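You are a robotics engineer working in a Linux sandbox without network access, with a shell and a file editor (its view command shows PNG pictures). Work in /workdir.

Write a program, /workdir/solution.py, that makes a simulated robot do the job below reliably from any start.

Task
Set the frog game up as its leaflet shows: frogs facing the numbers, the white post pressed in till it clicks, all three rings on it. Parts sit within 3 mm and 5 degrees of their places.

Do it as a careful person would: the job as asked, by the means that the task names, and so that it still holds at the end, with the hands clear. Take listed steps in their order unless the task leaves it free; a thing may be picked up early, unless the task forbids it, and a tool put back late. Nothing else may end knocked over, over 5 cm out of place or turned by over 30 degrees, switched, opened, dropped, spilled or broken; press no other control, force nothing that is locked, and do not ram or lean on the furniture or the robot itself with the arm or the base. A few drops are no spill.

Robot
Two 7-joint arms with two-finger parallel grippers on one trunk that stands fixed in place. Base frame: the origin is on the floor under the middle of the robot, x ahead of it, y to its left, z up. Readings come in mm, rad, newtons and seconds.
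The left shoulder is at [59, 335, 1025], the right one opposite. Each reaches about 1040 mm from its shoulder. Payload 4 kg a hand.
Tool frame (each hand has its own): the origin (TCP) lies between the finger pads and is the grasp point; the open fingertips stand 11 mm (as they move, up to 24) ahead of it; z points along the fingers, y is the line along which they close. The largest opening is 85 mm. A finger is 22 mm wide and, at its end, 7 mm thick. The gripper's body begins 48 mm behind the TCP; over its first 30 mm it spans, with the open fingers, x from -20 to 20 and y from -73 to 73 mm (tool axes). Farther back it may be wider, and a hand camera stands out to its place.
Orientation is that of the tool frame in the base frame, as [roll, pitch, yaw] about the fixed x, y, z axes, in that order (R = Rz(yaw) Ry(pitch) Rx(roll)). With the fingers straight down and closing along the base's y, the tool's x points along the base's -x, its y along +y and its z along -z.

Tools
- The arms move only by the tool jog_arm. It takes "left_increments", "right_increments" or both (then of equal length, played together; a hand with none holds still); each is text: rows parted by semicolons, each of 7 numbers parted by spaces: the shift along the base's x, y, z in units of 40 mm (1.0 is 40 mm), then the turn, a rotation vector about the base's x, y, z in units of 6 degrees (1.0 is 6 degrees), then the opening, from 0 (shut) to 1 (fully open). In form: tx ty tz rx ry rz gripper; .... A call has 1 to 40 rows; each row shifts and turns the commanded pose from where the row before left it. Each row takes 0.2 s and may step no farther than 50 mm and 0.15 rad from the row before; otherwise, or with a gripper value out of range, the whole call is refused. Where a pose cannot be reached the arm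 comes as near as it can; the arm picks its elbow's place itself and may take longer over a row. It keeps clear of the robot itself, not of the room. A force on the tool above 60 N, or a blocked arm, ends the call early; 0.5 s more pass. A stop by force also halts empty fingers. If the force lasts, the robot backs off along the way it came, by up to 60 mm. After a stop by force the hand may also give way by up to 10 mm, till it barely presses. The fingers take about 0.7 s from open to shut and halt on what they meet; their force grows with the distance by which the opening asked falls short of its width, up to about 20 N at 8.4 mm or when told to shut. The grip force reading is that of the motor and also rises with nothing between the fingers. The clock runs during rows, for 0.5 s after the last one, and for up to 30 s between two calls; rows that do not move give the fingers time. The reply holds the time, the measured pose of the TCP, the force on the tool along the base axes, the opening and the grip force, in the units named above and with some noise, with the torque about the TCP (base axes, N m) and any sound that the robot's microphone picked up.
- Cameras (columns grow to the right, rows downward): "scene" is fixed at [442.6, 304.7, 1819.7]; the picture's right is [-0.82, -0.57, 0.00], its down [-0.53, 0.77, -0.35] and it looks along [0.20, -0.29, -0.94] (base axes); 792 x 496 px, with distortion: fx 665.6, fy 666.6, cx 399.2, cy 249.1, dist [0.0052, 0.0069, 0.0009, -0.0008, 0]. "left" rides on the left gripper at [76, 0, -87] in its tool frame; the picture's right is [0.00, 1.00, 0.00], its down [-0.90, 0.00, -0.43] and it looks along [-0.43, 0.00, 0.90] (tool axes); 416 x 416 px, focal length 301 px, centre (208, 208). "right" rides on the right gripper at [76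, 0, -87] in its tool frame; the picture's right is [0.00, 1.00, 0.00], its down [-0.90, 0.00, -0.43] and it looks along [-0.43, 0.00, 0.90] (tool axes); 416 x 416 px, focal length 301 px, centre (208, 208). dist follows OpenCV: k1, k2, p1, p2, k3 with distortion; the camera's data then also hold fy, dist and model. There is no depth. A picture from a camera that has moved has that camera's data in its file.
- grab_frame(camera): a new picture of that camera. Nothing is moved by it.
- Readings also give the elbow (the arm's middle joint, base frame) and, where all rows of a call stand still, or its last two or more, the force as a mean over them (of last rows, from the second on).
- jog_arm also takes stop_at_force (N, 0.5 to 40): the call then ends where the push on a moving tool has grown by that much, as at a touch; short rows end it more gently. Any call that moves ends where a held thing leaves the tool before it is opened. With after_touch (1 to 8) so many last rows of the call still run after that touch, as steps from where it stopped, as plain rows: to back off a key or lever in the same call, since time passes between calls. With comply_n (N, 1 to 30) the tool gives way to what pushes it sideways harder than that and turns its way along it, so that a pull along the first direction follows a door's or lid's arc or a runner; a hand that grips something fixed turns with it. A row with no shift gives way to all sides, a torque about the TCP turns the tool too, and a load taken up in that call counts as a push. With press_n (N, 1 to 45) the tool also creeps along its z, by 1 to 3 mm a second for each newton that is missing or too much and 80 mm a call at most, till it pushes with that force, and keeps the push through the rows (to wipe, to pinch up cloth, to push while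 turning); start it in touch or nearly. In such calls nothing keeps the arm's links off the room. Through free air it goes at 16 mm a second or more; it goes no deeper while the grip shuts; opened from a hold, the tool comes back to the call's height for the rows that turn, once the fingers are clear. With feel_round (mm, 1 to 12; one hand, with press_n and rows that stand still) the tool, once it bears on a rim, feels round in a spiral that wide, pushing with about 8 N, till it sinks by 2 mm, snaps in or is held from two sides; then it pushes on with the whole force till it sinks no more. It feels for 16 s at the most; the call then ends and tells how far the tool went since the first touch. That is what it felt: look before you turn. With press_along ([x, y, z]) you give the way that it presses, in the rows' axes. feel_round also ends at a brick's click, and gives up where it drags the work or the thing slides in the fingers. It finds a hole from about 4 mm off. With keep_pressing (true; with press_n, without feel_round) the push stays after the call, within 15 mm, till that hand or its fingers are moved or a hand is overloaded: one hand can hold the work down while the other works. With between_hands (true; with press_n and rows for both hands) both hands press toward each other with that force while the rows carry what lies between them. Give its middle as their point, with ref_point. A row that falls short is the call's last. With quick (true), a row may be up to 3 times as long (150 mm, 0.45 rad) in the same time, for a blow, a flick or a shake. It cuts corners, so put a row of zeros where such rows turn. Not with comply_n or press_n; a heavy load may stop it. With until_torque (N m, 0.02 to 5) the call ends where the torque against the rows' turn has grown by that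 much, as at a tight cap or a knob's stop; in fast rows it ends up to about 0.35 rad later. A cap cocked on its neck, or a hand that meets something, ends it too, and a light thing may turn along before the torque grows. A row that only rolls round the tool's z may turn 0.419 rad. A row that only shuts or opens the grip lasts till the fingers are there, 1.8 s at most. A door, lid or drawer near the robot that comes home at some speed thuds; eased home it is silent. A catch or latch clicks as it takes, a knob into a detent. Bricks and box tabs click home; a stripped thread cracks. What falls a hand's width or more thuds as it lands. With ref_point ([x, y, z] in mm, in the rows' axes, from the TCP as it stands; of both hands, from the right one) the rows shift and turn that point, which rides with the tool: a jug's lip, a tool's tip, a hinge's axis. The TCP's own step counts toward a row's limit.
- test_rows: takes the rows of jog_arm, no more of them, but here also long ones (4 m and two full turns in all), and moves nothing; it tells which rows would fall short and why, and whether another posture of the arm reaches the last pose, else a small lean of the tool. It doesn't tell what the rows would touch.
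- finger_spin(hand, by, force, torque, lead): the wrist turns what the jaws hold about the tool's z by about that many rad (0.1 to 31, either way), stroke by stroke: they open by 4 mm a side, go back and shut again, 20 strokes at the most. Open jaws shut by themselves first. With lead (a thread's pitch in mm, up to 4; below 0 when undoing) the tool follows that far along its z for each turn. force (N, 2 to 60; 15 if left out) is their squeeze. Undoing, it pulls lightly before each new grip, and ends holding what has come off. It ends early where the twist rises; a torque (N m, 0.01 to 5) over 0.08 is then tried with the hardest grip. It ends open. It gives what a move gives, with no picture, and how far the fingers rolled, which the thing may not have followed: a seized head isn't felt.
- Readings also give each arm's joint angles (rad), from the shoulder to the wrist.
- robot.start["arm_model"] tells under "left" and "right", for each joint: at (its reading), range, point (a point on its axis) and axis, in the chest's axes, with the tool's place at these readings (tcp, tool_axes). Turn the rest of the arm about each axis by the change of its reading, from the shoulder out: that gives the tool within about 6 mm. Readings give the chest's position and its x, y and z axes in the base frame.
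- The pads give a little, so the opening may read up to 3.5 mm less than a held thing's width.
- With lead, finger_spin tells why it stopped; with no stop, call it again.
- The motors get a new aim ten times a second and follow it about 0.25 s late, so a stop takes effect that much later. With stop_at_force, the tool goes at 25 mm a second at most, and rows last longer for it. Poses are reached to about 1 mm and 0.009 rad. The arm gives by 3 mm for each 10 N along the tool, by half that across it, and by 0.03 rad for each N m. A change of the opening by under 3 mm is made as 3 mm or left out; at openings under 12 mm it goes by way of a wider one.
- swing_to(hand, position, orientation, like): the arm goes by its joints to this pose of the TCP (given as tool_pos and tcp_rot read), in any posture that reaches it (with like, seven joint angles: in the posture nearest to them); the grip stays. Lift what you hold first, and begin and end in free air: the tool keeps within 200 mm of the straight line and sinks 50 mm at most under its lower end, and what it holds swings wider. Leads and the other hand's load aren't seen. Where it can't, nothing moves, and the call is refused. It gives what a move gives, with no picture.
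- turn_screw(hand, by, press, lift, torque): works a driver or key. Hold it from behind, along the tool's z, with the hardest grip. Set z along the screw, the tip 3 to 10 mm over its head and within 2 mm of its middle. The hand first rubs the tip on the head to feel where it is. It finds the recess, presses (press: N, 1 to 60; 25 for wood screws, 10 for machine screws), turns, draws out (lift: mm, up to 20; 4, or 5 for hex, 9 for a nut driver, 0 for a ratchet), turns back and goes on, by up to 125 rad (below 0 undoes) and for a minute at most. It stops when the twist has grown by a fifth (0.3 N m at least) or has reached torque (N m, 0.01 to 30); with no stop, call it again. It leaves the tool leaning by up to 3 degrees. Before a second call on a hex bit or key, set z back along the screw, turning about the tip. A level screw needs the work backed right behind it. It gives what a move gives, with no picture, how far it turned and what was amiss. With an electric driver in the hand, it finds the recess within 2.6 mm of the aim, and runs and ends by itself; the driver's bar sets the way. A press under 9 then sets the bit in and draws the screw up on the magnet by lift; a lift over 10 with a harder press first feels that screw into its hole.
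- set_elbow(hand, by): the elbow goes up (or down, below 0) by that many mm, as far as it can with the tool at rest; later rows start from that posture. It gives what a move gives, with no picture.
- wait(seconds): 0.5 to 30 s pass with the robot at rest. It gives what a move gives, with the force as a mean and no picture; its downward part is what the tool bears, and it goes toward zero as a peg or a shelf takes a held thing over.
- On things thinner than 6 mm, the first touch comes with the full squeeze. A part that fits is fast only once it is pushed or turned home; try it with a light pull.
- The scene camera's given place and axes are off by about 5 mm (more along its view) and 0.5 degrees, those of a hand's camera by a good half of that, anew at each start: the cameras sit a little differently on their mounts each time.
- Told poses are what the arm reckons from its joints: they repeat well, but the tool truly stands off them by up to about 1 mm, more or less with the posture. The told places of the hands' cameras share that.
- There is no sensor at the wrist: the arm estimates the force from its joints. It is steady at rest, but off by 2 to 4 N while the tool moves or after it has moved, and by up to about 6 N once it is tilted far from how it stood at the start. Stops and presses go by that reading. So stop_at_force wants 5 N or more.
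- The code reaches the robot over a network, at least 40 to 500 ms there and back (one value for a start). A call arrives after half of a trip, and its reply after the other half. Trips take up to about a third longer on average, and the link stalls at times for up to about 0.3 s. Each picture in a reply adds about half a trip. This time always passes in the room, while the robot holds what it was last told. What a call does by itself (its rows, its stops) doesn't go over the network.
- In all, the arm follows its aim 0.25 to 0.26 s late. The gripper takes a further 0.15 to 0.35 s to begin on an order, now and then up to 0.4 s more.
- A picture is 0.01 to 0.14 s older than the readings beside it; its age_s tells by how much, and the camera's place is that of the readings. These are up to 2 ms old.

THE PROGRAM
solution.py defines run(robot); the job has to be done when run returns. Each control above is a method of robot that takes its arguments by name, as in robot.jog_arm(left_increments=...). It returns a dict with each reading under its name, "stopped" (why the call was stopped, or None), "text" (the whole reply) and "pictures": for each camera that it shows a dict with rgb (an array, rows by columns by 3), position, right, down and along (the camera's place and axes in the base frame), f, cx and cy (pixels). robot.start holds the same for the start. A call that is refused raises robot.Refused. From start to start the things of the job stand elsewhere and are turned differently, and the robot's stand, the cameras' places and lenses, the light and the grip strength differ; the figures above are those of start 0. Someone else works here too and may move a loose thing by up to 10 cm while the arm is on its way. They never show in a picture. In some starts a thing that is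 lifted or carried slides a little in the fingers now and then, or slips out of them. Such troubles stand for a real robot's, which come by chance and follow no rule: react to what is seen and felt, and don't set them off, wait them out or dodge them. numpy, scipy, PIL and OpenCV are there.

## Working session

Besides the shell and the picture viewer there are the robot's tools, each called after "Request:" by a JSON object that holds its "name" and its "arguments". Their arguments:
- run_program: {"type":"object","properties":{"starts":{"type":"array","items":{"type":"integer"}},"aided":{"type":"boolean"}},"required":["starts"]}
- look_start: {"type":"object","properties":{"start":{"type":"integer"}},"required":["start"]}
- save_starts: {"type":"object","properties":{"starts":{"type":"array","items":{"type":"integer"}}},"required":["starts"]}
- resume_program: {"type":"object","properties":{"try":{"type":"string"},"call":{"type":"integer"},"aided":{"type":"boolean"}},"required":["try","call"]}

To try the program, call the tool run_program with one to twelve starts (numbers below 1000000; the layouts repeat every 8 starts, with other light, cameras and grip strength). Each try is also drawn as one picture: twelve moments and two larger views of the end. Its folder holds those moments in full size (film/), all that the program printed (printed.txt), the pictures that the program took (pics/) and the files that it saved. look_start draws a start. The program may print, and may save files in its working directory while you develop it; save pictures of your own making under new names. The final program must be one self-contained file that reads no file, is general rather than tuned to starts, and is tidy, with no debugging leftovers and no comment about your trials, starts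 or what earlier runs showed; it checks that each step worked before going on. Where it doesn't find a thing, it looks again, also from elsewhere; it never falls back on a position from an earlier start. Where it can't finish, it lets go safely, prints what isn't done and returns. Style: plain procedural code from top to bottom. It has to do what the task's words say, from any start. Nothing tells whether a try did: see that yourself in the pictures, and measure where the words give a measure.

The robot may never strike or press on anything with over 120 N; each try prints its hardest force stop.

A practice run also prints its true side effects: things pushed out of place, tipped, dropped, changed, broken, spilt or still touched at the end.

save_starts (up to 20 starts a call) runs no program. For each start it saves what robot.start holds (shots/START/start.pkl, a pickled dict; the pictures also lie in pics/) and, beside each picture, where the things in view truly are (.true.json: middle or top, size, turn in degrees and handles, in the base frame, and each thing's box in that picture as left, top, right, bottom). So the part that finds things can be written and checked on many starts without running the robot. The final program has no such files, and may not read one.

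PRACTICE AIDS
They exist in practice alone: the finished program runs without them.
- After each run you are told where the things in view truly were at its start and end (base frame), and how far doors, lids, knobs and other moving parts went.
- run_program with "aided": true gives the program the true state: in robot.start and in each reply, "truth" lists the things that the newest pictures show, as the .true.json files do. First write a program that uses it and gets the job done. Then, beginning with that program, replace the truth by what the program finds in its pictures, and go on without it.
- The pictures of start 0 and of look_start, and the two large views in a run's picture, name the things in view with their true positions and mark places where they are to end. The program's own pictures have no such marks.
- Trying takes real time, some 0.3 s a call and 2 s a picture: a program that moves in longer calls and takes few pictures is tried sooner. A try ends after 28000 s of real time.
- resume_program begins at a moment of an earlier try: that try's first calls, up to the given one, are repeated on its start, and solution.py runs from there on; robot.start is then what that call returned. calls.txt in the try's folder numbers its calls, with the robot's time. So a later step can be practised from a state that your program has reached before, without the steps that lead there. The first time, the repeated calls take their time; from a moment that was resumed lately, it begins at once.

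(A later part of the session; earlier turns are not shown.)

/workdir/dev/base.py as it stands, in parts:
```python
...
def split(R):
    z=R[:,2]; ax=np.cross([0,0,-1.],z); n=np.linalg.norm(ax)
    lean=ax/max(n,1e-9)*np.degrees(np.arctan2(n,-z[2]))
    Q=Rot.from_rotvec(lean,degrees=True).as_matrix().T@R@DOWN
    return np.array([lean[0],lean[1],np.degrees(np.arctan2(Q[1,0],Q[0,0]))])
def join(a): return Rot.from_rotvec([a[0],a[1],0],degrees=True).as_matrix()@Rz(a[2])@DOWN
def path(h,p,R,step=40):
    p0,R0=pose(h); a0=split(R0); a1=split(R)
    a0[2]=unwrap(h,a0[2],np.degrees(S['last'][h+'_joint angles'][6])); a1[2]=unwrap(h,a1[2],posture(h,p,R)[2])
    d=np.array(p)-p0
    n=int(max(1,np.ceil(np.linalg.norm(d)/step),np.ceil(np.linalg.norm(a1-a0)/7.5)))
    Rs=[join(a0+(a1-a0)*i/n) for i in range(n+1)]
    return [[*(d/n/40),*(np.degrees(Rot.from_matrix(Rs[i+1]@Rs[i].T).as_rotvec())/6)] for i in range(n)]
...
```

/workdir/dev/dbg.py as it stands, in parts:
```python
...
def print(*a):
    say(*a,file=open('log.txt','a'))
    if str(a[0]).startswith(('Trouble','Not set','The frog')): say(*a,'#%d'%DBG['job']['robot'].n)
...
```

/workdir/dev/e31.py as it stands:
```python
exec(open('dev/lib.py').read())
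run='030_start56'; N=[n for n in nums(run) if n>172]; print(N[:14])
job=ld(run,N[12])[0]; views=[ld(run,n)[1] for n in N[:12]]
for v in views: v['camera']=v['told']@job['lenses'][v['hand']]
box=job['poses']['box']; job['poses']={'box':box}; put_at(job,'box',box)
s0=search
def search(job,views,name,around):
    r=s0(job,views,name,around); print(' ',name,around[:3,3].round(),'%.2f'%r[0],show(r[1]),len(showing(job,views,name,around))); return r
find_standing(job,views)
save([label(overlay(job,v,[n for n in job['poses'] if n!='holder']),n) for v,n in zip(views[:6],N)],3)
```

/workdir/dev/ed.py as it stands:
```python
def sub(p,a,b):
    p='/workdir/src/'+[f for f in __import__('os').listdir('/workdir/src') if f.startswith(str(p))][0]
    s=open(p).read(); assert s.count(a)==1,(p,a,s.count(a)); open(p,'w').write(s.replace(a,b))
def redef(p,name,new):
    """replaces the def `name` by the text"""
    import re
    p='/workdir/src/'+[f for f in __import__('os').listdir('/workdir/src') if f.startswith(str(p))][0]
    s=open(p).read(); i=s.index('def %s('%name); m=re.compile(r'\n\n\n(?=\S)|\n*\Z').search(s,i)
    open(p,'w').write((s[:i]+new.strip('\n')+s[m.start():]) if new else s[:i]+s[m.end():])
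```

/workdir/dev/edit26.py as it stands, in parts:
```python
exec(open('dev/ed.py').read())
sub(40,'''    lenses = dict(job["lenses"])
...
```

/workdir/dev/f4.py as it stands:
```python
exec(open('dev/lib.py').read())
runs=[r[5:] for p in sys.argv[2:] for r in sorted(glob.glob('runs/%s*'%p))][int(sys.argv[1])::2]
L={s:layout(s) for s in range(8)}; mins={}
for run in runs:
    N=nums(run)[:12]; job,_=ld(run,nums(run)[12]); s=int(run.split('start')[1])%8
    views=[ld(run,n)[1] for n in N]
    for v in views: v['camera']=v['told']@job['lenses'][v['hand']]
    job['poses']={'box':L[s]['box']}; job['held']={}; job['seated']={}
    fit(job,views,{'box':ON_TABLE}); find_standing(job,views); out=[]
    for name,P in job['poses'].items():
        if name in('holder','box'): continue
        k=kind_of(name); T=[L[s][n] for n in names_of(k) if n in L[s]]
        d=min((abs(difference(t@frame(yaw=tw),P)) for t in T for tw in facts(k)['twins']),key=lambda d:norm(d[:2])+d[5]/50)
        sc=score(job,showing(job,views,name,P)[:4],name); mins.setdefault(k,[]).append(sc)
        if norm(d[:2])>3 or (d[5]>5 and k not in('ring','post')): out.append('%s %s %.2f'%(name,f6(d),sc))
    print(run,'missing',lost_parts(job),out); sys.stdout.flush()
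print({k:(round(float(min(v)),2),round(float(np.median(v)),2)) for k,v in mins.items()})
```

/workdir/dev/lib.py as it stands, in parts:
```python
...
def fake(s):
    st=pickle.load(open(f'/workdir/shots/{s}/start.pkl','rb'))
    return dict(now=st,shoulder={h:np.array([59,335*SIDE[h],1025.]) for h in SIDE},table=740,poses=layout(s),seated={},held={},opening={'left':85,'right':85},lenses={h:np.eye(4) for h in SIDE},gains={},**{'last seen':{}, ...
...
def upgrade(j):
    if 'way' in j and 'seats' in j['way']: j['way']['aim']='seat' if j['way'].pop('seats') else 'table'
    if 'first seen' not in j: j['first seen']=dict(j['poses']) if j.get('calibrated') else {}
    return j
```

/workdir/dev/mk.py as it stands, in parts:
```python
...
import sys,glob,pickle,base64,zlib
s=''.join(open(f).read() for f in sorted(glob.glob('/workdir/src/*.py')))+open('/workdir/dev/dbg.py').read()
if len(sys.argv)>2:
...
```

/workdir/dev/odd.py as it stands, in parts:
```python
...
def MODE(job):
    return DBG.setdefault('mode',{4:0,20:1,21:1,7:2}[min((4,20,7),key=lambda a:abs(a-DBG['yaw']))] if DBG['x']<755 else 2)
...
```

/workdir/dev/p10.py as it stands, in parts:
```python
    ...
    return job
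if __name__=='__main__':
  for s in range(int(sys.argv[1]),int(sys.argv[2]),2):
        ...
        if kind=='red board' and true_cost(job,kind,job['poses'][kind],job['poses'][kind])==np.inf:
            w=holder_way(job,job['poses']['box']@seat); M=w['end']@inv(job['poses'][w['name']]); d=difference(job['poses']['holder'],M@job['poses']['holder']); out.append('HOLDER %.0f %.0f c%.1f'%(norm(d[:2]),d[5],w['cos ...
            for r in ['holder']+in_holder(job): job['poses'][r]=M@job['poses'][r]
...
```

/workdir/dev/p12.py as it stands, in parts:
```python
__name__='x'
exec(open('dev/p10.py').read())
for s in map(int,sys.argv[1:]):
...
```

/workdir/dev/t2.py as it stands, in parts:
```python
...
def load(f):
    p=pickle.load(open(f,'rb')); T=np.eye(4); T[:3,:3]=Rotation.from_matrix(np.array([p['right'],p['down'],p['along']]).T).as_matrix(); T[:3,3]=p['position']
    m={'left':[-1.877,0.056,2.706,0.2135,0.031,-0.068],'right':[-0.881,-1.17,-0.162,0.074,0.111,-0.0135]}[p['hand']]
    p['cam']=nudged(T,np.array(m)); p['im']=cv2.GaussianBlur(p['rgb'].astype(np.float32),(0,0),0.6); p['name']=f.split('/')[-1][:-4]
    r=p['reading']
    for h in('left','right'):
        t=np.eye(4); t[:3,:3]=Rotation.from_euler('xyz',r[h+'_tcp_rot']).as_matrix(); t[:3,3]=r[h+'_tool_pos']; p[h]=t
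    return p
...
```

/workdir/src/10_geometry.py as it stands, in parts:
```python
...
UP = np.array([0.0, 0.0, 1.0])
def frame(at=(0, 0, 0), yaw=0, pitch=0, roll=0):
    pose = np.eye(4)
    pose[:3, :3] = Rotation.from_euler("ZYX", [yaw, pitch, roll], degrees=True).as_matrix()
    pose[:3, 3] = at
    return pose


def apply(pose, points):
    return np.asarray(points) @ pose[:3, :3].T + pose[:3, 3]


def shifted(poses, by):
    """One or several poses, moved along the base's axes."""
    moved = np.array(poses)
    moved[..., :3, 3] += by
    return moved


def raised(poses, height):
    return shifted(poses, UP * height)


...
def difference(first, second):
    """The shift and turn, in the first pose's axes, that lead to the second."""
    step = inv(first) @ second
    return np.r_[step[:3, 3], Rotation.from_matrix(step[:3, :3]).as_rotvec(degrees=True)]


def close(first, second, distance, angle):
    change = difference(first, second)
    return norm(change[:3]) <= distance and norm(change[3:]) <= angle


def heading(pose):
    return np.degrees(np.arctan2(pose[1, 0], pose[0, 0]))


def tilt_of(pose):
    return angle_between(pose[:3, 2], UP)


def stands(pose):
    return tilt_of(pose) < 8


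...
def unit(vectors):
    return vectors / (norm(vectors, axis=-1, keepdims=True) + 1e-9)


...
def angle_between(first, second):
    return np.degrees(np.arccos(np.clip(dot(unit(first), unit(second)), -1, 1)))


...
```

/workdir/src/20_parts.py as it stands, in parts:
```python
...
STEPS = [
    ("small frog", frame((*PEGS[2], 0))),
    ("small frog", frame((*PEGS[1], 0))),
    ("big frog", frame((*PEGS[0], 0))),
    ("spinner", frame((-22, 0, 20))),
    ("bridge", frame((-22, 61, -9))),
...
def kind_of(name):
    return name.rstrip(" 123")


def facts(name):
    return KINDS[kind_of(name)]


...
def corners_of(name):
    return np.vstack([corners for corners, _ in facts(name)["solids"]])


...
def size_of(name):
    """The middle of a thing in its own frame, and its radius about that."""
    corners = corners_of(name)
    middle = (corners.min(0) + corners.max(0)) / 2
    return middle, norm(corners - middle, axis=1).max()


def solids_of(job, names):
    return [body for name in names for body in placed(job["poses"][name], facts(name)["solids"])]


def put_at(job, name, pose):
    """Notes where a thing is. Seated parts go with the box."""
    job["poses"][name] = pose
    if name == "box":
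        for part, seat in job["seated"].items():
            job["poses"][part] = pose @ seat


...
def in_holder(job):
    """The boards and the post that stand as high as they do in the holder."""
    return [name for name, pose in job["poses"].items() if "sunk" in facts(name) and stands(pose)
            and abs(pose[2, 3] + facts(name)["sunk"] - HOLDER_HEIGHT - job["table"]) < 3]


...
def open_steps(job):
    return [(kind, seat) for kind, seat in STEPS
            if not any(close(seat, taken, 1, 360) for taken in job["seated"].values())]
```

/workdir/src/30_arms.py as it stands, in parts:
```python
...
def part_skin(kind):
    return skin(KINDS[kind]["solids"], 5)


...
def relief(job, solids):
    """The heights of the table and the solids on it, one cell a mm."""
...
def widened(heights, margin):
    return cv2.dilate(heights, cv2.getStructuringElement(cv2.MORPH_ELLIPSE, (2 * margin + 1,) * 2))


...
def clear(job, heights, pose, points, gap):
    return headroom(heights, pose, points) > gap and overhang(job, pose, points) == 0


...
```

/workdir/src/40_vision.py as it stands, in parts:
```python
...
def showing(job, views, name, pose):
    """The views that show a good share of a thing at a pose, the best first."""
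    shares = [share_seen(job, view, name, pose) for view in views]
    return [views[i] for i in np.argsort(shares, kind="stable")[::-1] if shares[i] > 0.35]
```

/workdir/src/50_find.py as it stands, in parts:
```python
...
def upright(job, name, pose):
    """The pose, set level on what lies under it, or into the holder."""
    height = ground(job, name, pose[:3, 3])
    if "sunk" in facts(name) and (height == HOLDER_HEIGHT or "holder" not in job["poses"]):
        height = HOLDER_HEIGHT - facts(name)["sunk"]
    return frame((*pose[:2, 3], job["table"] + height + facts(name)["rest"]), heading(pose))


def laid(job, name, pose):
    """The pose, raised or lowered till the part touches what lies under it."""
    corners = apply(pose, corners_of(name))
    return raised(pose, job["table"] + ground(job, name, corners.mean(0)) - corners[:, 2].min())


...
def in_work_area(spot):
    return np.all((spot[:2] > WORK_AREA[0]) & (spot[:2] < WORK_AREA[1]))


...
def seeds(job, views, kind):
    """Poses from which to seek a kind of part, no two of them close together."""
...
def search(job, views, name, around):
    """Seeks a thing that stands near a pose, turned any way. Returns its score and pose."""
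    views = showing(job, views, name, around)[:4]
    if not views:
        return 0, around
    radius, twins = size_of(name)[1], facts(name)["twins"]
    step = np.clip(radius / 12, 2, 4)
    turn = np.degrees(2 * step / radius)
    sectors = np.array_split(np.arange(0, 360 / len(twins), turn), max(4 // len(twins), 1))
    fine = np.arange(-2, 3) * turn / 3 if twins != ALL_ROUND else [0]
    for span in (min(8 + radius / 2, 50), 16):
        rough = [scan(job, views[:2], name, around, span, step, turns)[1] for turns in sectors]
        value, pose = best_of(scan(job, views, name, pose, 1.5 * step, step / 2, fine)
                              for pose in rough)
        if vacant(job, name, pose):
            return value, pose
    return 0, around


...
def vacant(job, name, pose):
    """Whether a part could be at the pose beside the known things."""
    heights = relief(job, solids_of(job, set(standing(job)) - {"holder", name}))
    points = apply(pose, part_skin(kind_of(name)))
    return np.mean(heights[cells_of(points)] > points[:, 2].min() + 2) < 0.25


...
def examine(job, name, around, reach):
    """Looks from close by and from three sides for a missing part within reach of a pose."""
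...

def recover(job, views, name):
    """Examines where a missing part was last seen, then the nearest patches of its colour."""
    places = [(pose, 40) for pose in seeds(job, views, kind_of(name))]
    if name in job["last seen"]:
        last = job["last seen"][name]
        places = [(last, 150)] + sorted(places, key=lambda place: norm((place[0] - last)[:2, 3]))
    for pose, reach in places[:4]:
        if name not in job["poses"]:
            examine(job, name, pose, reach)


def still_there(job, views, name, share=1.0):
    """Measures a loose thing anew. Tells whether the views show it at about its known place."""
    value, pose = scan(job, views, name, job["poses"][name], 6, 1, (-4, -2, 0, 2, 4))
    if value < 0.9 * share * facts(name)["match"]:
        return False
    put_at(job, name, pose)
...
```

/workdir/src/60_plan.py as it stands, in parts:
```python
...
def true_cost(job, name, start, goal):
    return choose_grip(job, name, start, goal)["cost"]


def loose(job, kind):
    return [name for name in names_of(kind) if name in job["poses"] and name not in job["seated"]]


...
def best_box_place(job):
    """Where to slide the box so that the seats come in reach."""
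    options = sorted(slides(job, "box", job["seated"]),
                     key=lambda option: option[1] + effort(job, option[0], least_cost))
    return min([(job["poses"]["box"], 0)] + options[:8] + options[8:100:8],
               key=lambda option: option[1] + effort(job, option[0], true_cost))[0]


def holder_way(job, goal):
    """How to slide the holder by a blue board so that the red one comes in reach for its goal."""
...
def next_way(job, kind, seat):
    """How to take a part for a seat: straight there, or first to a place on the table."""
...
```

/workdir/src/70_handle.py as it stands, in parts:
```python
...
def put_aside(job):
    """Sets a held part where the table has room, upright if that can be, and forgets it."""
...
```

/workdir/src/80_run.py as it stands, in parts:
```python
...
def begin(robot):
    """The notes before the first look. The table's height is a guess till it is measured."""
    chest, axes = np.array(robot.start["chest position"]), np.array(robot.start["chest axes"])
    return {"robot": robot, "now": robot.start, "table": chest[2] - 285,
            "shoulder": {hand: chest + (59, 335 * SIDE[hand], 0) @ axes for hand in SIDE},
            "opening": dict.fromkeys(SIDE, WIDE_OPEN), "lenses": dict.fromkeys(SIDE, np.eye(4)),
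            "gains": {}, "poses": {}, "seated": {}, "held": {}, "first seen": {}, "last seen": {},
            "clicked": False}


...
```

View /workdir/v/a.png

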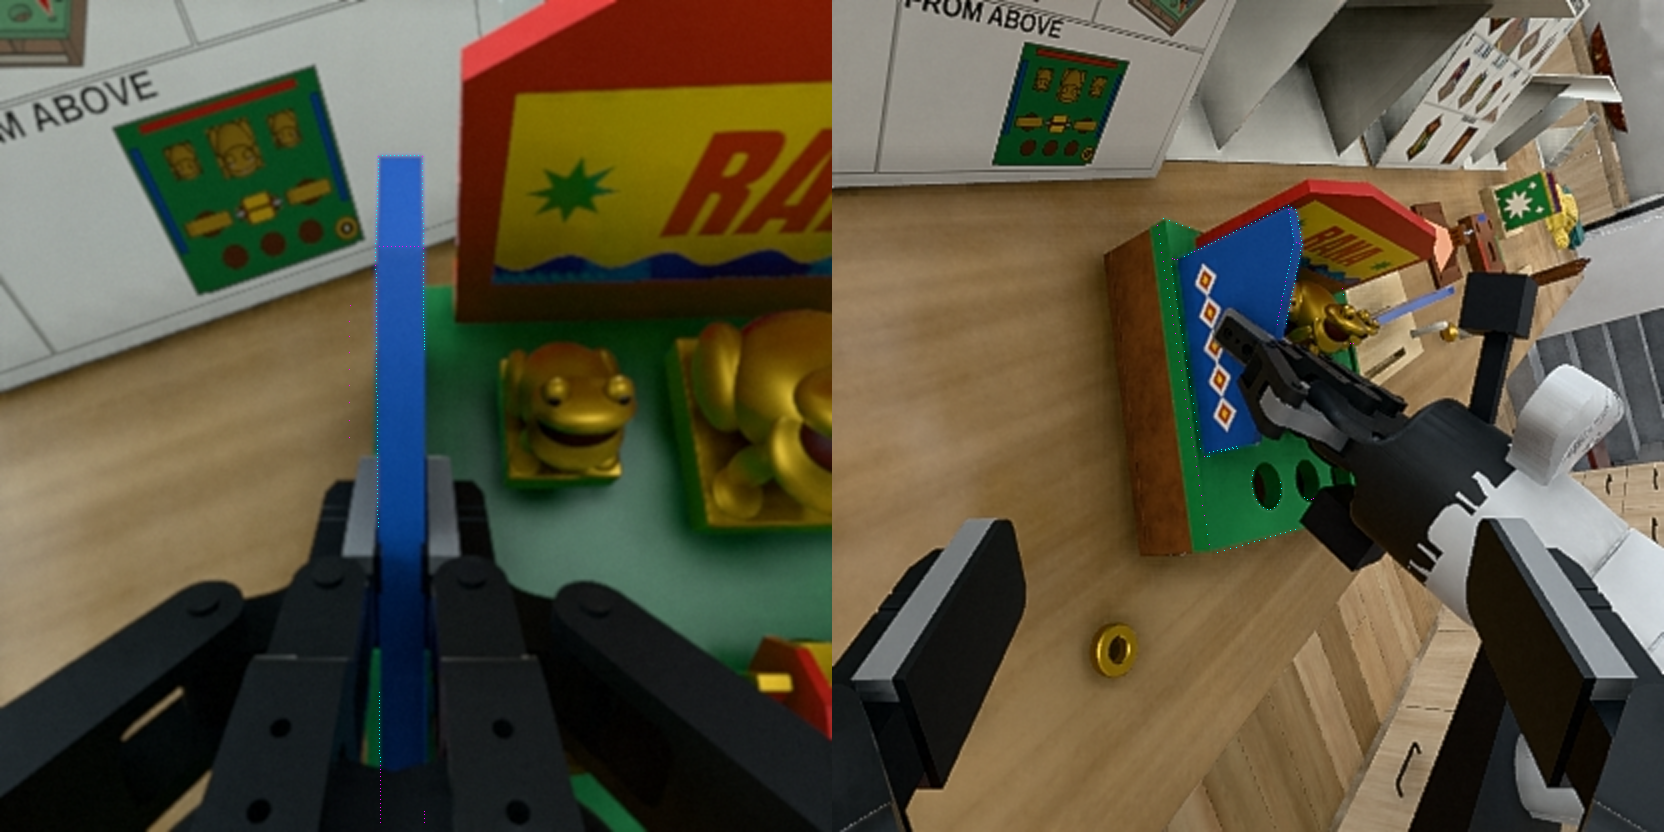

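```bash
cd /workdir; sed -i "s|def nums(run): return .*|def nums(run): return sorted(int(os.path.basename(f)[1:-4]) for f in glob.glob(f'/workdir/runs/{run}*/v[0-9]*.pkl'))|" dev/lib.py; python dev/e31.py
```

```text
[174, 176, 178, 180, 182, 185, 188, 190, 194, 197, 199, 203, 205, 210]
  red board [493. 303. 745.] 0.11 (447.1 281.5 744.8 | 56.1 0.0 0.0) 3
  red board [ 741. -273.  745.] 0.58 (720.6 -281.1 744.8 | 4.4 0.0 0.0) 3
  red board [ 714. -219.  745.] 0.44 (718.3 -272.8 744.8 | 7.4 0.0 0.0) 6
  red board [ 656. -253.  745.] 0.36 (705.8 -280.8 744.8 | 175.6 0.0 0.0) 4
  blue board 1 [ 607. -304.  745.] 0.61 (614.6 -267.8 744.8 | 4.0 0.0 0.0) 3
  blue board 1 [ 678. -271.  745.] 0.62 (665.9 -263.0 744.8 | 4.0 0.0 0.0) 4
  blue board 1 [ 618. -254.  745.] 0.59 (614.0 -267.5 744.8 | 4.0 0.0 0.0) 4
  blue board 1 [ 661. -223.  745.] 0.62 (667.3 -265.3 744.8 | 4.0 0.0 0.0) 5
  spinner [558. 156. 755.] 0.45 (553.2 142.2 754.6 | 159.2 0.0 0.0) 6
  spinner [546. 130. 755.] 0.45 (553.5 142.6 754.6 | 159.2 0.0 0.0) 7
  spinner [ 678. -281.  755.] 0.18 (680.7 -298.7 754.6 | 12.7 0.0 0.0) 4
  spinner [775. 304. 755.] 0.14 (767.7 279.1 754.6 | 156.0 0.0 0.0) 5
  spinner [744. 262. 755.] 0.13 (761.6 272.9 754.6 | 146.4 0.0 0.0) 5
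  spinner [487. 111. 755.] 0.11 (481.0 87.8 754.6 | 165.5 0.0 0.0) 4
  spinner [751. 328. 755.] 0.06 (754.1 344.6 754.6 | 6.4 0.0 0.0) 4
  spinner [765. 284. 755.] 0.15 (771.6 275.1 754.6 | 0.0 0.0 0.0) 5
  spinner [ 667. -221.  755.] 0.12 (676.1 -245.4 754.6 | 15.9 0.0 0.0) 7
  spinner [ 669. -426.  755.] 0.15 (668.7 -426.9 754.6 | 12.7 0.0 0.0) 3
  post [ 633. -367.  747.] 0.53 (633.1 -366.9 746.8 | 13.8 0.0 0.0) 3
  post [703. 335. 740.] 0.03 (706.6 346.7 739.8 | 9.5 0.0 0.0) 4
  post [ 703. -174.  740.] -0.02 (728.0 -191.5 739.8 | 0.0 0.0 0.0) 7
  post [ 628. -424.  740.] 0.24 (652.5 -427.4 739.8 | 0.0 0.0 0.0) 3
  big frog [739. 488. 740.] 0.19 (714.6 456.2 739.8 | -93.5 0.0 0.0) 2
  big frog [747. 273. 740.] 0.64 (756.6 271.0 739.8 | 31.7 0.0 0.0) 5
  big frog [738. 245. 740.] 0.63 (756.0 271.0 739.8 | 34.9 0.0 0.0) 5
  big frog [684. 429. 740.] 0.17 (699.6 453.5 739.8 | -4.7 0.0 0.0) 4
  big frog [ 652. -162.  740.] 0.06 (630.2 -145.6 739.8 | -11.0 0.0 0.0) 8
  big frog [612.  27. 804.] 0.13 (643.6 5.3 803.8 | -23.7 0.0 0.0) 10
  big frog [662.  93. 804.] 0.10 (672.3 130.7 803.8 | -17.3 0.0 0.0) 9
  big frog [664.  67. 804.] 0.13 (654.4 32.8 803.8 | -11.0 0.0 0.0) 9
  big frog [693. 142. 740.] 0.24 (696.8 131.6 739.8 | 76.1 0.0 0.0) 8
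  big frog [ 538. -167.  740.] 0.20 (548.3 -165.2 739.8 | 63.5 0.0 0.0) 5
  big frog [ 660. -126.  804.] 0.10 (648.2 -103.7 803.8 | -20.5 0.0 0.0) 8
  big frog [ 701. -155.  740.] 0.07 (690.6 -157.4 739.8 | -176.0 0.0 0.0) 6
  big frog [590.  35. 740.] 0.19 (602.3 54.7 739.8 | 34.9 0.0 0.0) 10
  big frog [ 666. -138.  740.] 0.11 (658.0 -160.3 739.8 | -176.0 0.0 0.0) 7
  big frog [ 607. -131.  740.] 0.06 (600.6 -155.5 739.8 | -103.0 0.0 0.0) 8
  big frog [ 636. -531.  740.] 0.19 (645.9 -522.7 739.8 | -153.8 0.0 0.0) 1
  big frog [ 544. -143.  740.] 0.20 (549.9 -163.0 739.8 | 63.5 0.0 0.0) 6
  big frog [486.  74. 740.] 0.19 (469.5 100.4 739.8 | 85.7 0.0 0.0) 4
  big frog [ 657. -411.  740.] 0.22 (683.4 -428.9 739.8 | -61.8 0.0 0.0) 2
  big frog [794.  50. 804.] 0.10 (775.6 72.0 803.8 | 158.6 0.0 0.0) 7
  big frog [764.  60. 804.] 0.08 (737.7 94.1 803.8 | -14.2 0.0 0.0) 7
  big frog [571. -52. 740.] 0.00 (570.5 -52.5 739.8 | 0.0 0.0 0.0) 9
  big frog [732. -89. 804.] 0.00 (731.9 -89.3 803.8 | 0.0 0.0 0.0) 8
  big frog [630. 124. 740.] 0.02 (624.5 132.0 739.8 | -163.3 0.0 0.0) 8
  big frog [ 590. -240.  740.] 0.27 (622.1 -211.9 739.8 | -176.0 0.0 0.0) 4
  big frog [615.  66. 740.] 0.10 (596.8 67.5 739.8 | -163.3 0.0 0.0) 9
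  big frog [490.  23. 740.] 0.27 (468.4 4.8 739.8 | -90.3 0.0 0.0) 4
  big frog [676. -10. 804.] 0.12 (669.7 1.5 803.8 | 79.3 0.0 0.0) 8
  big frog [563. 108. 740.] 0.12 (559.1 130.2 739.8 | 120.6 0.0 0.0) 7
  big frog [ 770. -127.  740.] 0.00 (770.5 -126.6 739.8 | 0.0 0.0 0.0) 0
  big frog [772.  10. 804.] 0.08 (736.0 33.6 803.8 | 174.5 0.0 0.0) 8
  big frog [768. -32. 804.] 0.08 (746.1 -61.9 803.8 | -30.0 0.0 0.0) 9
  big frog [769. -62. 804.] 0.04 (746.9 -55.9 803.8 | 63.5 0.0 0.0) 9
  big frog [869.  20. 740.] 0.18 (906.5 17.7 739.8 | 98.4 0.0 0.0) 8
  big frog [ 729. -559.  740.] 0.66 (729.2 -595.4 739.8 | 0.0 0.0 0.0) 1
  big frog [581. -63. 804.] 0.27 (594.6 -77.5 803.8 | 165.0 0.0 0.0) 9
  small frog 2 [751. 270. 740.] 0.35 (748.6 258.2 739.8 | 124.1 0.0 0.0) 5
  small frog 2 [689. 441. 740.] 0.17 (710.3 447.8 739.8 | -95.8 0.0 0.0) 4
  small frog 2 [ 657. -168.  740.] 0.15 (666.9 -194.8 739.8 | 22.3 0.0 0.0) 8
  small frog 2 [615.  30. 804.] 0.16 (619.5 30.2 803.8 | 3.2 0.0 0.0) 10
  small frog 2 [661.  91. 804.] 0.07 (651.6 71.6 803.8 | -19.4 0.0 0.0) 9
  small frog 2 [664.  71. 804.] 0.15 (648.1 47.7 803.8 | -79.9 0.0 0.0) 9
  small frog 2 [696. 140. 740.] 0.29 (697.4 144.3 739.8 | 63.7 0.0 0.0) 7
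  small frog 2 [ 538. -162.  740.] 0.24 (543.0 -152.5 739.8 | -114.9 0.0 0.0) 5
  small frog 2 [ 709. -159.  740.] 0.08 (696.6 -162.9 739.8 | -169.0 0.0 0.0) 6
  small frog 2 [591.  41. 740.] 0.30 (593.6 56.2 739.8 | -165.8 0.0 0.0) 10
  small frog 2 [ 665. -136.  740.] 0.00 (665.1 -135.6 739.8 | 0.0 0.0 0.0) 4
  small frog 2 [ 608. -125.  740.] 0.03 (598.2 -138.9 739.8 | 12.7 0.0 0.0) 8
  small frog 2 [ 638. -535.  740.] 0.47 (637.7 -534.9 739.8 | -57.6 0.0 0.0) 1
  small frog 2 [477.  86. 740.] 0.21 (477.0 91.7 739.8 | 85.9 0.0 0.0) 3
  small frog 2 [ 678. -126.  804.] 0.05 (681.2 -100.1 803.8 | -124.5 0.0 0.0) 8
  small frog 2 [ 547. -138.  740.] 0.23 (544.5 -151.5 739.8 | 50.9 0.0 0.0) 7
  small frog 2 [ 660. -416.  740.] 0.27 (669.3 -424.1 739.8 | 105.0 0.0 0.0) 2
  small frog 2 [610.  45. 740.] 0.26 (591.3 51.7 739.8 | 146.4 0.0 0.0) 9
  small frog 2 [768.  56. 804.] 0.06 (779.9 68.7 803.8 | -22.6 0.0 0.0) 7
  small frog 2 [680. 349. 740.] 0.22 (687.0 361.3 739.8 | 76.4 0.0 0.0) 4
  small frog 2 [574. -52. 740.] 0.00 (573.5 -51.7 739.8 | 0.0 0.0 0.0) 9
  small frog 2 [654. 257. 740.] 0.24 (660.7 259.3 739.8 | -0.3 0.0 0.0) 4
  small frog 2 [740. -90. 804.] 0.00 (739.9 -90.4 803.8 | 0.0 0.0 0.0) 8
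  small frog 2 [632. 118. 740.] 0.00 (632.2 117.6 739.8 | 0.0 0.0 0.0) 7
  small frog 2 [ 593. -245.  740.] 0.27 (608.9 -224.6 739.8 | 101.9 0.0 0.0) 4
  small frog 2 [ 683. -448.  740.] 0.37 (675.3 -440.2 739.8 | 127.3 0.0 0.0) 1
  small frog 2 [675.   1. 804.] 0.23 (675.1 -11.0 803.8 | -95.8 0.0 0.0) 8
  small frog 2 [482.  32. 740.] 0.18 (476.7 51.5 739.8 | 82.8 0.0 0.0) 4
  small frog 2 [618.  67. 740.] 0.25 (590.5 52.0 739.8 | 140.1 0.0 0.0) 9
  small frog 2 [559. 112. 740.] 0.00 (559.4 112.4 739.8 | 0.0 0.0 0.0) 7
  small frog 2 [732. 230. 740.] 0.32 (748.1 258.2 739.8 | 124.1 0.0 0.0) 5
  small frog 2 [ 776. -120.  740.] 0.00 (775.8 -120.4 739.8 | 0.0 0.0 0.0) 0
  small frog 2 [777.  11. 804.] 0.08 (760.6 32.4 803.8 | 136.9 0.0 0.0) 8
  small frog 2 [777. -34. 804.] 0.08 (803.0 -52.6 803.8 | -22.6 0.0 0.0) 9
  small frog 2 [670. -30. 804.] 0.15 (673.8 -17.4 803.8 | -172.2 0.0 0.0) 8
  small frog 2 [774. -64. 804.] 0.06 (746.6 -65.3 803.8 | -48.1 0.0 0.0) 9
  small frog 2 [686. 310. 740.] 0.09 (683.3 339.0 739.8 | 85.9 0.0 0.0) 4
  small frog 2 [650.  42. 804.] 0.18 (651.3 35.2 803.8 | 98.7 0.0 0.0) 8
  small frog 2 [600.  11. 740.] 0.00 (599.8 11.1 739.8 | 0.0 0.0 0.0) 7
  small frog 2 [615. -41. 804.] 0.14 (614.8 -43.7 803.8 | 22.3 0.0 0.0) 9
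  small frog 2 [634.  -1. 804.] 0.22 (643.1 -3.9 803.8 | -22.6 0.0 0.0) 8
  small frog 2 [655. -68. 804.] 0.19 (655.5 -74.5 803.8 | 79.6 0.0 0.0) 9
  small frog 2 [581. -59. 804.] 0.06 (594.6 -62.6 803.8 | 105.0 0.0 0.0) 9
  small frog 2 [688.  39. 804.] 0.22 (693.0 31.7 803.8 | 73.2 0.0 0.0) 8
  bridge 1 [752. 270. 740.] 0.13 (747.7 259.8 739.8 | 44.6 0.0 0.0) 5
  bridge 1 [689. 443. 740.] 0.12 (711.2 435.7 739.8 | 89.1 0.0 0.0) 3
  bridge 1 [ 657. -168.  740.] 0.11 (655.8 -152.5 739.8 | 6.4 0.0 0.0) 8
  bridge 1 [661.  90. 804.] 0.06 (662.4 101.9 803.8 | 98.7 0.0 0.0) 9
  bridge 1 [616.  31. 804.] 0.12 (607.4 17.6 803.8 | 162.3 0.0 0.0) 9
  bridge 1 [697. 140. 740.] 0.19 (666.1 126.9 739.8 | 127.3 0.0 0.0) 8
  bridge 1 [ 537. -161.  740.] 0.55 (538.9 -161.1 739.8 | 152.8 0.0 0.0) 5
  bridge 1 [ 710. -159.  740.] 0.00 (710.2 -159.4 739.8 | 0.0 0.0 0.0) 6
  bridge 1 [591.  42. 740.] 0.11 (605.5 67.0 739.8 | 121.0 0.0 0.0) 10
  bridge 1 [ 665. -135.  740.] 0.10 (644.7 -153.9 739.8 | 162.3 0.0 0.0) 6
  bridge 1 [ 608. -124.  740.] 0.04 (586.1 -130.1 739.8 | 140.1 0.0 0.0) 8
  bridge 1 [ 638. -536.  740.] 0.23 (629.3 -522.6 739.8 | 22.3 0.0 0.0) 1
  bridge 1 [476.  88. 740.] 0.16 (465.4 108.5 739.8 | 89.1 0.0 0.0) 3
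  bridge 1 [ 679. -125.  804.] 0.03 (660.2 -102.2 803.8 | 162.3 0.0 0.0) 8
  bridge 1 [ 547. -139.  740.] 0.53 (538.6 -160.6 739.8 | 156.0 0.0 0.0) 7
  bridge 1 [ 660. -417.  740.] 0.55 (673.3 -434.2 739.8 | 35.0 0.0 0.0) 2
  bridge 1 [611.  46. 740.] 0.12 (590.7 39.9 739.8 | 41.4 0.0 0.0) 7
  bridge 1 [768.  56. 804.] 0.07 (790.1 61.6 803.8 | 92.3 0.0 0.0) 7
  bridge 1 [681. 350. 740.] 0.07 (667.6 327.9 739.8 | 146.4 0.0 0.0) 4
  bridge 1 [574. -52. 740.] 0.00 (574.0 -51.5 739.8 | 0.0 0.0 0.0) 7
  bridge 1 [654. 257. 740.] 0.08 (641.2 229.3 739.8 | 149.6 0.0 0.0) 4
  bridge 1 [741. -91. 804.] 0.00 (741.3 -90.6 803.8 | 0.0 0.0 0.0) 8
  bridge 1 [632. 117. 740.] 0.00 (632.5 116.5 739.8 | 0.0 0.0 0.0) 6
  bridge 1 [ 593. -246.  740.] 0.11 (622.0 -216.8 739.8 | 82.8 0.0 0.0) 4
  bridge 1 [ 684. -449.  740.] 0.54 (673.8 -434.2 739.8 | 35.0 0.0 0.0) 1
  bridge 1 [675.   3. 804.] 0.15 (688.1 27.8 803.8 | 165.5 0.0 0.0) 8
  bridge 1 [481.  34. 740.] 0.11 (483.6 50.0 739.8 | 0.0 0.0 0.0) 4
  bridge 1 [618.  67. 740.] 0.11 (600.8 62.8 739.8 | 124.1 0.0 0.0) 7
  bridge 1 [559. 113. 740.] 0.00 (558.8 113.2 739.8 | 0.0 0.0 0.0) 7
  bridge 1 [733. 231. 740.] 0.13 (727.1 254.2 739.8 | 70.0 0.0 0.0) 5
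  bridge 1 [ 777. -119.  740.] 0.00 (776.7 -119.3 739.8 | 0.0 0.0 0.0) 0
  bridge 1 [778.  11. 804.] 0.06 (753.1 -8.0 803.8 | 124.1 0.0 0.0) 8
  bridge 1 [779. -34. 804.] 0.05 (797.6 -61.4 803.8 | 92.3 0.0 0.0) 9
  bridge 1 [670. -31. 804.] 0.17 (678.3 -3.4 803.8 | 159.2 0.0 0.0) 8
  bridge 1 [775. -64. 804.] 0.04 (799.3 -71.6 803.8 | 98.7 0.0 0.0) 9
  bridge 1 [686. 314. 740.] 0.07 (667.2 328.5 739.8 | 146.4 0.0 0.0) 4
  bridge 1 [650.  42. 804.] 0.09 (647.0 25.1 803.8 | 159.2 0.0 0.0) 8
  bridge 1 [600.  11. 740.] 0.12 (578.4 37.1 739.8 | 162.3 0.0 0.0) 7
  bridge 1 [615. -41. 804.] 0.12 (637.2 -38.4 803.8 | 82.8 0.0 0.0) 9
  bridge 1 [633.  -1. 804.] 0.11 (608.8 17.8 803.8 | 159.2 0.0 0.0) 8
  bridge 1 [655. -68. 804.] 0.13 (638.0 -37.6 803.8 | 85.9 0.0 0.0) 9
  bridge 1 [581. -58. 804.] 0.04 (591.3 -33.1 803.8 | 92.3 0.0 0.0) 9
  bridge 1 [688.  39. 804.] 0.14 (686.3 21.5 803.8 | 165.5 0.0 0.0) 8
  bridge 1 [772. -94. 804.] 0.05 (798.4 -66.0 803.8 | 95.5 0.0 0.0) 7
  ring 1 [767. 283. 740.] 0.21 (778.9 271.8 739.8 | 0.0 0.0 0.0) 5
  ring 1 [760. 300. 740.] 0.13 (775.1 292.9 739.8 | 0.0 0.0 0.0) 5
  ring 1 [761. 265. 740.] 0.21 (778.6 271.4 739.8 | 0.0 0.0 0.0) 5
  ring 1 [698. 464. 740.] 0.07 (681.4 452.7 739.8 | 0.0 0.0 0.0) 3
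  ring 1 [ 657. -178.  740.] 0.04 (663.6 -161.0 739.8 | 0.0 0.0 0.0) 7
  ring 1 [659.  87. 804.] 0.14 (647.8 93.7 803.8 | 0.0 0.0 0.0) 9
  ring 1 [623.  36. 804.] 0.18 (606.0 36.9 803.8 | 0.0 0.0 0.0) 10
  ring 1 [702. 138. 740.] 0.19 (689.5 142.5 739.8 | 0.0 0.0 0.0) 6
  ring 1 [ 534. -162.  740.] 0.18 (546.8 -144.9 739.8 | 0.0 0.0 0.0) 5
  ring 1 [722. 141. 740.] 0.21 (717.7 146.0 739.8 | 0.0 0.0 0.0) 5
  ring 1 [ 725. -165.  740.] 0.02 (744.0 -170.4 739.8 | 0.0 0.0 0.0) 4
  ring 1 [607.  13. 804.] 0.05 (624.5 20.2 803.8 | 0.0 0.0 0.0) 10
  ring 1 [ 663. -130.  740.] 0.00 (663.5 -130.1 739.8 | 0.0 0.0 0.0) 4
  ring 1 [ 642. -188.  760.] 0.13 (641.4 -203.3 759.8 | 0.0 0.0 0.0) 8
  ring 1 [592.  54. 740.] 0.70 (588.1 55.2 739.8 | 0.0 0.0 0.0) 9
  ring 1 [ 550. -151.  740.] 0.19 (547.6 -144.4 739.8 | 0.0 0.0 0.0) 6
  ring 1 [ 610. -113.  740.] 0.00 (609.7 -113.4 739.8 | 0.0 0.0 0.0) 5
  ring 1 [ 641. -543.  740.] 0.71 (641.2 -544.2 739.8 | 0.0 0.0 0.0) 1
  ring 1 [ 685. -120.  804.] 0.11 (688.2 -102.4 803.8 | 0.0 0.0 0.0) 8
  ring 1 [ 664. -426.  740.] 0.29 (665.4 -422.8 739.8 | 0.0 0.0 0.0) 3
  ring 1 [776.  49. 804.] 0.10 (762.6 39.2 803.8 | 0.0 0.0 0.0) 8
  ring 1 [579. -50. 740.] 0.00 (579.4 -50.1 739.8 | 0.0 0.0 0.0) 4
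  ring 1 [686. 357. 740.] 0.62 (686.8 356.8 739.8 | 0.0 0.0 0.0) 4
  ring 1 [ 678. -184.  760.] 0.13 (680.2 -199.3 759.8 | 0.0 0.0 0.0) 9
  ring 1 [658. 260. 740.] 0.64 (658.2 258.7 739.8 | 0.0 0.0 0.0) 5
  ring 1 [756. -93. 804.] 0.12 (754.6 -73.6 803.8 | 0.0 0.0 0.0) 9
  ring 1 [636. 105. 740.] 0.00 (635.5 104.9 739.8 | 0.0 0.0 0.0) 7
  ring 1 [ 597. -255.  760.] 0.00 (597.5 -255.0 759.8 | 0.0 0.0 0.0) 4
  ring 1 [674.  24. 804.] 0.35 (692.9 41.1 803.8 | 0.0 0.0 0.0) 8
  ring 1 [ 689. -452.  740.] 0.24 (685.3 -451.3 739.8 | 0.0 0.0 0.0) 2
  ring 1 [623.  70. 740.] 0.00 (623.4 69.7 739.8 | 0.0 0.0 0.0) 5
  ring 1 [552. 121. 740.] 0.00 (552.1 120.9 739.8 | 0.0 0.0 0.0) 7
  ring 1 [786.  13. 804.] 0.13 (784.5 18.8 803.8 | 0.0 0.0 0.0) 9
  ring 1 [744. 245. 740.] 0.21 (747.2 251.9 739.8 | 0.0 0.0 0.0) 5
  ring 1 [668. -45. 804.] 0.16 (664.2 -39.1 803.8 | 0.0 0.0 0.0) 8
  ring 1 [795. -37. 804.] 0.06 (776.1 -17.9 803.8 | 0.0 0.0 0.0) 9
  ring 1 [783. -68. 804.] 0.07 (764.4 -51.0 803.8 | 0.0 0.0 0.0) 9
  ring 1 [ 750. -151.  804.] 0.18 (739.6 -138.3 803.8 | 0.0 0.0 0.0) 7
  ring 1 [789. -51. 804.] 0.07 (769.9 -34.1 803.8 | 0.0 0.0 0.0) 9
  ring 1 [667. -17. 804.] 0.60 (675.1 -14.8 803.8 | 0.0 0.0 0.0) 8
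  ring 1 [684.  -5. 804.] 0.59 (675.4 -14.4 803.8 | 0.0 0.0 0.0) 8
  ring 1 [705.  13. 804.] 0.11 (688.6 7.2 803.8 | 0.0 0.0 0.0) 8
  ring 1 [682. -34. 804.] 0.58 (675.3 -15.0 803.8 | 0.0 0.0 0.0) 8
  ring 1 [475. 154. 740.] 0.10 (477.7 166.8 739.8 | 0.0 0.0 0.0) 3
  ring 1 [649.  47. 804.] 0.45 (649.8 43.2 803.8 | 0.0 0.0 0.0) 9
  ring 1 [686.   8. 804.] 0.15 (682.6 13.2 803.8 | 0.0 0.0 0.0) 8
  ring 1 [622. -45. 804.] 0.41 (617.0 -43.8 803.8 | 0.0 0.0 0.0) 9
  ring 1 [ 546. -135.  740.] 0.18 (546.8 -144.0 739.8 | 0.0 0.0 0.0) 8
  ring 1 [631.   0. 804.] 0.46 (634.0 0.3 803.8 | 0.0 0.0 0.0) 9
  ring 1 [765.  17. 804.] 0.05 (758.4 10.1 803.8 | 0.0 0.0 0.0) 9
  ring 1 [655. -72. 804.] 0.41 (655.7 -70.1 803.8 | 0.0 0.0 0.0) 9
  ring 1 [742. -36. 804.] 0.06 (735.1 -45.5 803.8 | 0.0 0.0 0.0) 9
  ring 1 [783. 449. 740.] 0.15 (797.3 444.0 739.8 | 0.0 0.0 0.0) 4
  ring 1 [582. -49. 804.] 0.08 (594.9 -65.9 803.8 | 0.0 0.0 0.0) 9
  ring 1 [660. 246. 740.] 0.64 (658.1 259.2 739.8 | 0.0 0.0 0.0) 5
  ring 1 [689.  43. 804.] 0.44 (695.3 42.0 803.8 | 0.0 0.0 0.0) 8
  ring 1 [781. -82. 804.] 0.01 (790.0 -77.4 803.8 | 0.0 0.0 0.0) 9
  ring 1 [566. 128. 740.] 0.00 (566.2 128.1 739.8 | 0.0 0.0 0.0) 10
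  ring 1 [ 605. -190.  760.] 0.07 (606.2 -188.1 759.8 | 0.0 0.0 0.0) 6
```

```bash
cd /workdir; python - <<'E'
exec(open('dev/ed.py').read())
sub(50,'''        if vacant(job, name, pose):
            return value, pose
''','''        shown = showing(job, views, name, pose)
        if shown and in_work_area(pose[:3, 3]) and vacant(job, name, pose):
            return value * (1 if len(shown) > 1 else 0.85), pose
''')
redef(50,'recover','''def recover(job, views, name):
    """Examines where a missing part was last seen, then patches of its colour.

    Of these, the near ones come first, and those that have not yet been examined for it.
    """
    last, visited = job["last seen"].get(name), job["examined"].setdefault(name, [])
    places = sorted(seeds(job, views, kind_of(name)), key=lambda pose: (
        sum(300 * close(pose, old, 25, 360) for old in visited)
        + (0 if last is None else norm((pose - last)[:2, 3]))))
    if last is not None:
        examine(job, name, last, 150)
    for pose in places[:4]:
        if name not in job["poses"]:
            visited.append(pose)
            examine(job, name, pose, 40)
''')
sub(80,'''"seated": {}, "held": {}, "first seen": {}, "last seen": {},
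            "clicked": False}''','''"seated": {}, "held": {}, "clicked": False,
            "first seen": {}, "last seen": {}, "examined": {}}''')
for f in ('dev/dbg.py','dev/lib.py'):
    s=open(f).read().replace("    if 'first seen' not in j: j['first seen']=dict(j['poses']) if j.get('calibrated') else {}\n","    if j.get('calibrated') and not j.get('first seen'): j['first seen']=dict(j['poses'])\n    j.setdefault('first seen',{}); j.setdefault('examined',{})\n")
    open(f,'w').write(s)
E
(python dev/f4.py 0 023_ 028_ > v/f4a.txt) & python dev/f4.py 1 023_ 028_ > v/f4b.txt; wait; cat v/f4a.txt v/f4b.txt
```

```text
Still running in the background as job /tmp/bash_jobs.1000/e169ea160538 (pid 10420).
```

```bash
cd /workdir; cat v/f4a.txt v/f4b.txt; cat > dev/p13.py <<'E'
"""p13.py MODE A B: planner stress test; MODE box | part | fall"""
exec(open('dev/p10.py').read().split("if __name__")[0])
def hits(job,name,pose,others,m=1):
    hs=widened(relief(job,solids_of(job,others)),m); return not clear(job,hs,pose,part_skin(kind_of(name)),-1) or apply(pose,corners_of(name))[:,0].min()<482
def rests(name):
    C=corners_of(name); H=ConvexHull(C); com=part_skin(kind_of(name)).mean(0); out=[]
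    eq=np.unique(H.equations.round(2),axis=0)
    for e in eq:
        n=unit(e[:3]); on=C[C@n>(C@n).max()-0.4]
        R=np.eye(4); R[:3,:3]=Rotation.align_vectors([-UP],[n])[0].as_matrix(); p=apply(R,on)[:,:2]; c=apply(R,com)[:2]
        if len(p)>2 and cv2.pointPolygonTest(cv2.convexHull(p.astype(np.float32)),tuple(map(float,c)),True)>(1 if 'post' not in name else -.6) and not any(angle_between(R[2,:3],o[2,:3])<15 for o in out): out.append(R)
    return out
def settle(job,name,pose):
    if tilt_of(pose)<40 and facts(name).get('rights') or stands(pose): return upright(job,name,pose)
    R=min(rests(name),key=lambda R:angle_between(R[2,:3],pose[2,:3])); T=np.eye(4); T[:3,:3]=Rotation.align_vectors([UP],[pose[:3,:3]@R[2,:3]])[0].as_matrix()
    m=apply(pose,size_of(name)[0]); return laid(job,name,shifted(T@shifted(pose,-m),m))
def aside(job,w):
    name=w['name']; hand=w['hand']; G={}
    job['held']={hand:(name,inv(w['grip']))}; job['way']=w
    g=globals(); old={k:g[k] for k in('travel','slide','stay','release')}
    g.update(travel=lambda j,h,t:G.update(t=raised(t,-25)),slide=lambda *a,**k:0,stay=lambda *a,**k:0,release=lambda j,h:j['held'].clear())
    put_aside(job); g.update(old); put_at(job,name,settle(job,name,G['t']@inv(w['grip'])))
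def play(job,out,upto=13):
    fails=0
    while len(job['seated'])<upto:
        kind,seat=open_steps(job)[0]
        try:
            if kind=='red board' and true_cost(job,kind,job['poses'][kind],job['poses'][kind])==np.inf:
                w=holder_way(job,job['poses']['box']@seat); M=w['end']@inv(job['poses'][w['name']]); d=difference(job['poses']['holder'],M@job['poses']['holder']); out.append('HOLDER %.0f %.0f'%(norm(d[:2]),d[5]))
                for r in ['holder']+in_holder(job): job['poses'][r]=M@job['poses'][r]
            for _ in range(6):
                w=next_way(job,kind,seat)
                if w['aim']=='seat': break
                out.append(w['aim']+' '+kind[:5])
                if w['aim']=='table': put_at(job,w['name'],settle(job,w['name'],w['end']))
                else: aside(job,w)
            else: raise RuntimeError('loops')
            if w['cost']>6: out.append('%s %.1f'%(kind[:5],w['cost']))
            job['seated'][w['name']]=seat; put_at(job,'box',job['poses']['box'])
        except RuntimeError as e:
            fails+=1
            if fails>1: out.append('FAIL '+str(e)); return False
            b=job['poses']['box']; put_at(job,'box',best_box_place(job)); d=difference(b,job['poses']['box']); out.append('DRAG %.0f %.0f'%(norm(d[:2]),d[5]))
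    return True
def start(s):
    f='/tmp/p13_%d.pkl'%(s%8)
    if not os.path.exists(f):
        job=fake(s%8); job['first seen']=dict(job['poses']); put_at(job,'box',best_box_place(job)); pickle.dump(job,open(f,'wb'))
    return pickle.load(open(f,'rb'))
def quick(job,k):
    for kind,seat in STEPS[:k]: job['seated'][loose(job,kind)[0]]=seat
    put_at(job,'box',job['poses']['box'])
mode=sys.argv[1]
for s in range(int(sys.argv[2]),int(sys.argv[3]),2):
    R=np.random.default_rng(s); U=R.uniform; job=start(s//2); t=time.time(); out=[]; P=job['poses']
    k=int(R.choice([0,0,0,1,2,3,4,6,7,9])) if mode=='box' else int(R.choice([0,1,2,3,4,5,9,10,12])) ; quick(job,k)
    for _ in range(2000):
        a=U(0,6.28); v=U(50,100)*np.array([np.cos(a),np.sin(a),0])
        if mode=='box':
            name='box'; T=shifted(P['box'],v)@frame(yaw=U(-15,15)); riders=['holder']+in_holder(job)
            if hits(job,'box',T,set(P)-{'box',*job['seated'],*riders}) : continue
            put_at(job,'box',T)
            for _ in range(60):
                if not hits(job,'box',T,['holder']): break
                for r in riders: P[r]=shifted(P[r],2*unit(v))
            break
        name=loose(job,STEPS[k][0])[0]
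        if mode=='part':
            if name=='post': name='holder'; riders=['holder']+in_holder(job)
            T=shifted(P[name],v)@frame(yaw=U(-30,30))
            if hits(job,name,T,set(P)-{name,'post'}): continue
            if name=='holder': P['post']=T@inv(P[name])@P['post']
            P[name]=T; break
        goal=P['box']@STEPS[k][1]; sh=U(0,1); at=P[name][:3,3]*(1-sh)+goal[:3,3]*sh+v*U(0,.5); rs=rests(name); Rr=rs[R.integers(len(rs))]
        T=laid(job,name,frame(at,U(0,360))@shifted(Rr,-apply(Rr,size_of(name)[0])))
        if hits(job,name,T,set(P)-{name}): continue
        P[name]=T; break
    T=P[name]; ok=play(job,out,13 if mode=='box' else min(13,k+(2 if k in(0,4) else 3 if k==10 else 1)))
    print(s,'k',k,name,'%.0f %.0f %.0f yaw %.0f tilt %.0f'%(*T[:3,3],heading(T),tilt_of(T)),' | '.join(out),round(time.time()-t)); sys.stdout.flush()
E
```

```text
023_start40 missing [] []
023_start42 missing [] []
023_start44 missing [] []
023_start46 missing [] []
023_start48 missing [] []
023_start50 missing [] []
028_start52 missing [] []
028_start54 missing [] []
028_start56 missing [] []
028_start58 missing [] []
023_start41 missing [] []
023_start43 missing [] []
023_start45 missing [] []
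023_start47 missing [] []
023_start49 missing [] []
023_start51 missing [] []
028_start53 missing [] []
028_start55 missing [] []
028_start57 missing [] []
028_start59 missing [] []
```

```bash
cd /workdir; tail -n 3 v/f4a.txt v/f4b.txt; (timeout 560 python dev/p13.py box 0 24 > v/pa.txt 2>&1) & timeout 560 python dev/p13.py box 1 24 > v/pb.txt 2>&1; wait; cat v/pa.txt v/pb.txt
```

```text
==> v/f4a.txt <==
028_start60 missing [] []
028_start62 missing [] []
{'red board': (0.73, 0.76), 'blue board': (0.65, 0.71), 'spinner': (0.47, 0.49), 'post': (0.44, 0.52), 'ring': (0.64, 0.73), 'big frog': (0.56, 0.63), 'small frog': (0.47, 0.57), 'bridge': (0.52, 0.59)}

==> v/f4b.txt <==
028_start61 missing [] []
028_start63 missing [] []
{'red board': (0.72, 0.73), 'blue board': (0.62, 0.67), 'spinner': (0.43, 0.48), 'post': (0.42, 0.52), 'ring': (0.61, 0.73), 'bridge': (0.55, 0.6), 'big frog': (0.56, 0.63), 'small frog': (0.49, 0.58)}
0 k 7 box 735 -113 804 yaw -17 tilt 0  2
2 k 7 box 651 58 804 yaw -1 tilt 0  4
4 k 6 box 644 -47 804 yaw -4 tilt 0  1
6 k 2 box 757 -8 804 yaw -5 tilt 0 DRAG 60 -15 13
8 k 6 box 762 -30 804 yaw -5 tilt 0 DRAG 66 -9 9
10 k 6 box 728 52 804 yaw 1 tilt 0 DRAG 43 16 14
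12 k 4 box 694 23 804 yaw -6 tilt 0 table blue  19
14 k 0 box 721 -110 804 yaw -14 tilt 0 table red b 7
16 k 3 box 730 -66 804 yaw -11 tilt 0  1
18 k 7 box 665 -91 804 yaw -2 tilt 0  1
20 k 7 box 644 10 804 yaw -12 tilt 0  1
22 k 6 box 716 26 804 yaw -10 tilt 0 red b 6.4 1
1 k 2 box 752 -43 804 yaw -7 tilt 0 DRAG 44 -13 13
3 k 7 box 685 61 804 yaw 13 tilt 0  1
5 k 4 box 725 -75 804 yaw -19 tilt 0 table red b 6
7 k 9 box 738 -107 804 yaw -16 tilt 0  1
9 k 2 box 678 53 804 yaw -6 tilt 0 spinn 10.9 14
11 k 0 box 624 -35 804 yaw -2 tilt 0  1
13 k 7 box 753 -119 804 yaw -12 tilt 0 table blue  | table blue  15
15 k 9 box 685 -63 804 yaw -9 tilt 0  1
17 k 6 box 739 41 804 yaw -24 tilt 0  1
19 k 3 box 735 -57 804 yaw -2 tilt 0 DRAG 20 18 11
21 k 1 box 651 15 804 yaw -20 tilt 0  2
23 k 0 box 663 -70 804 yaw -27 tilt 0  2
```

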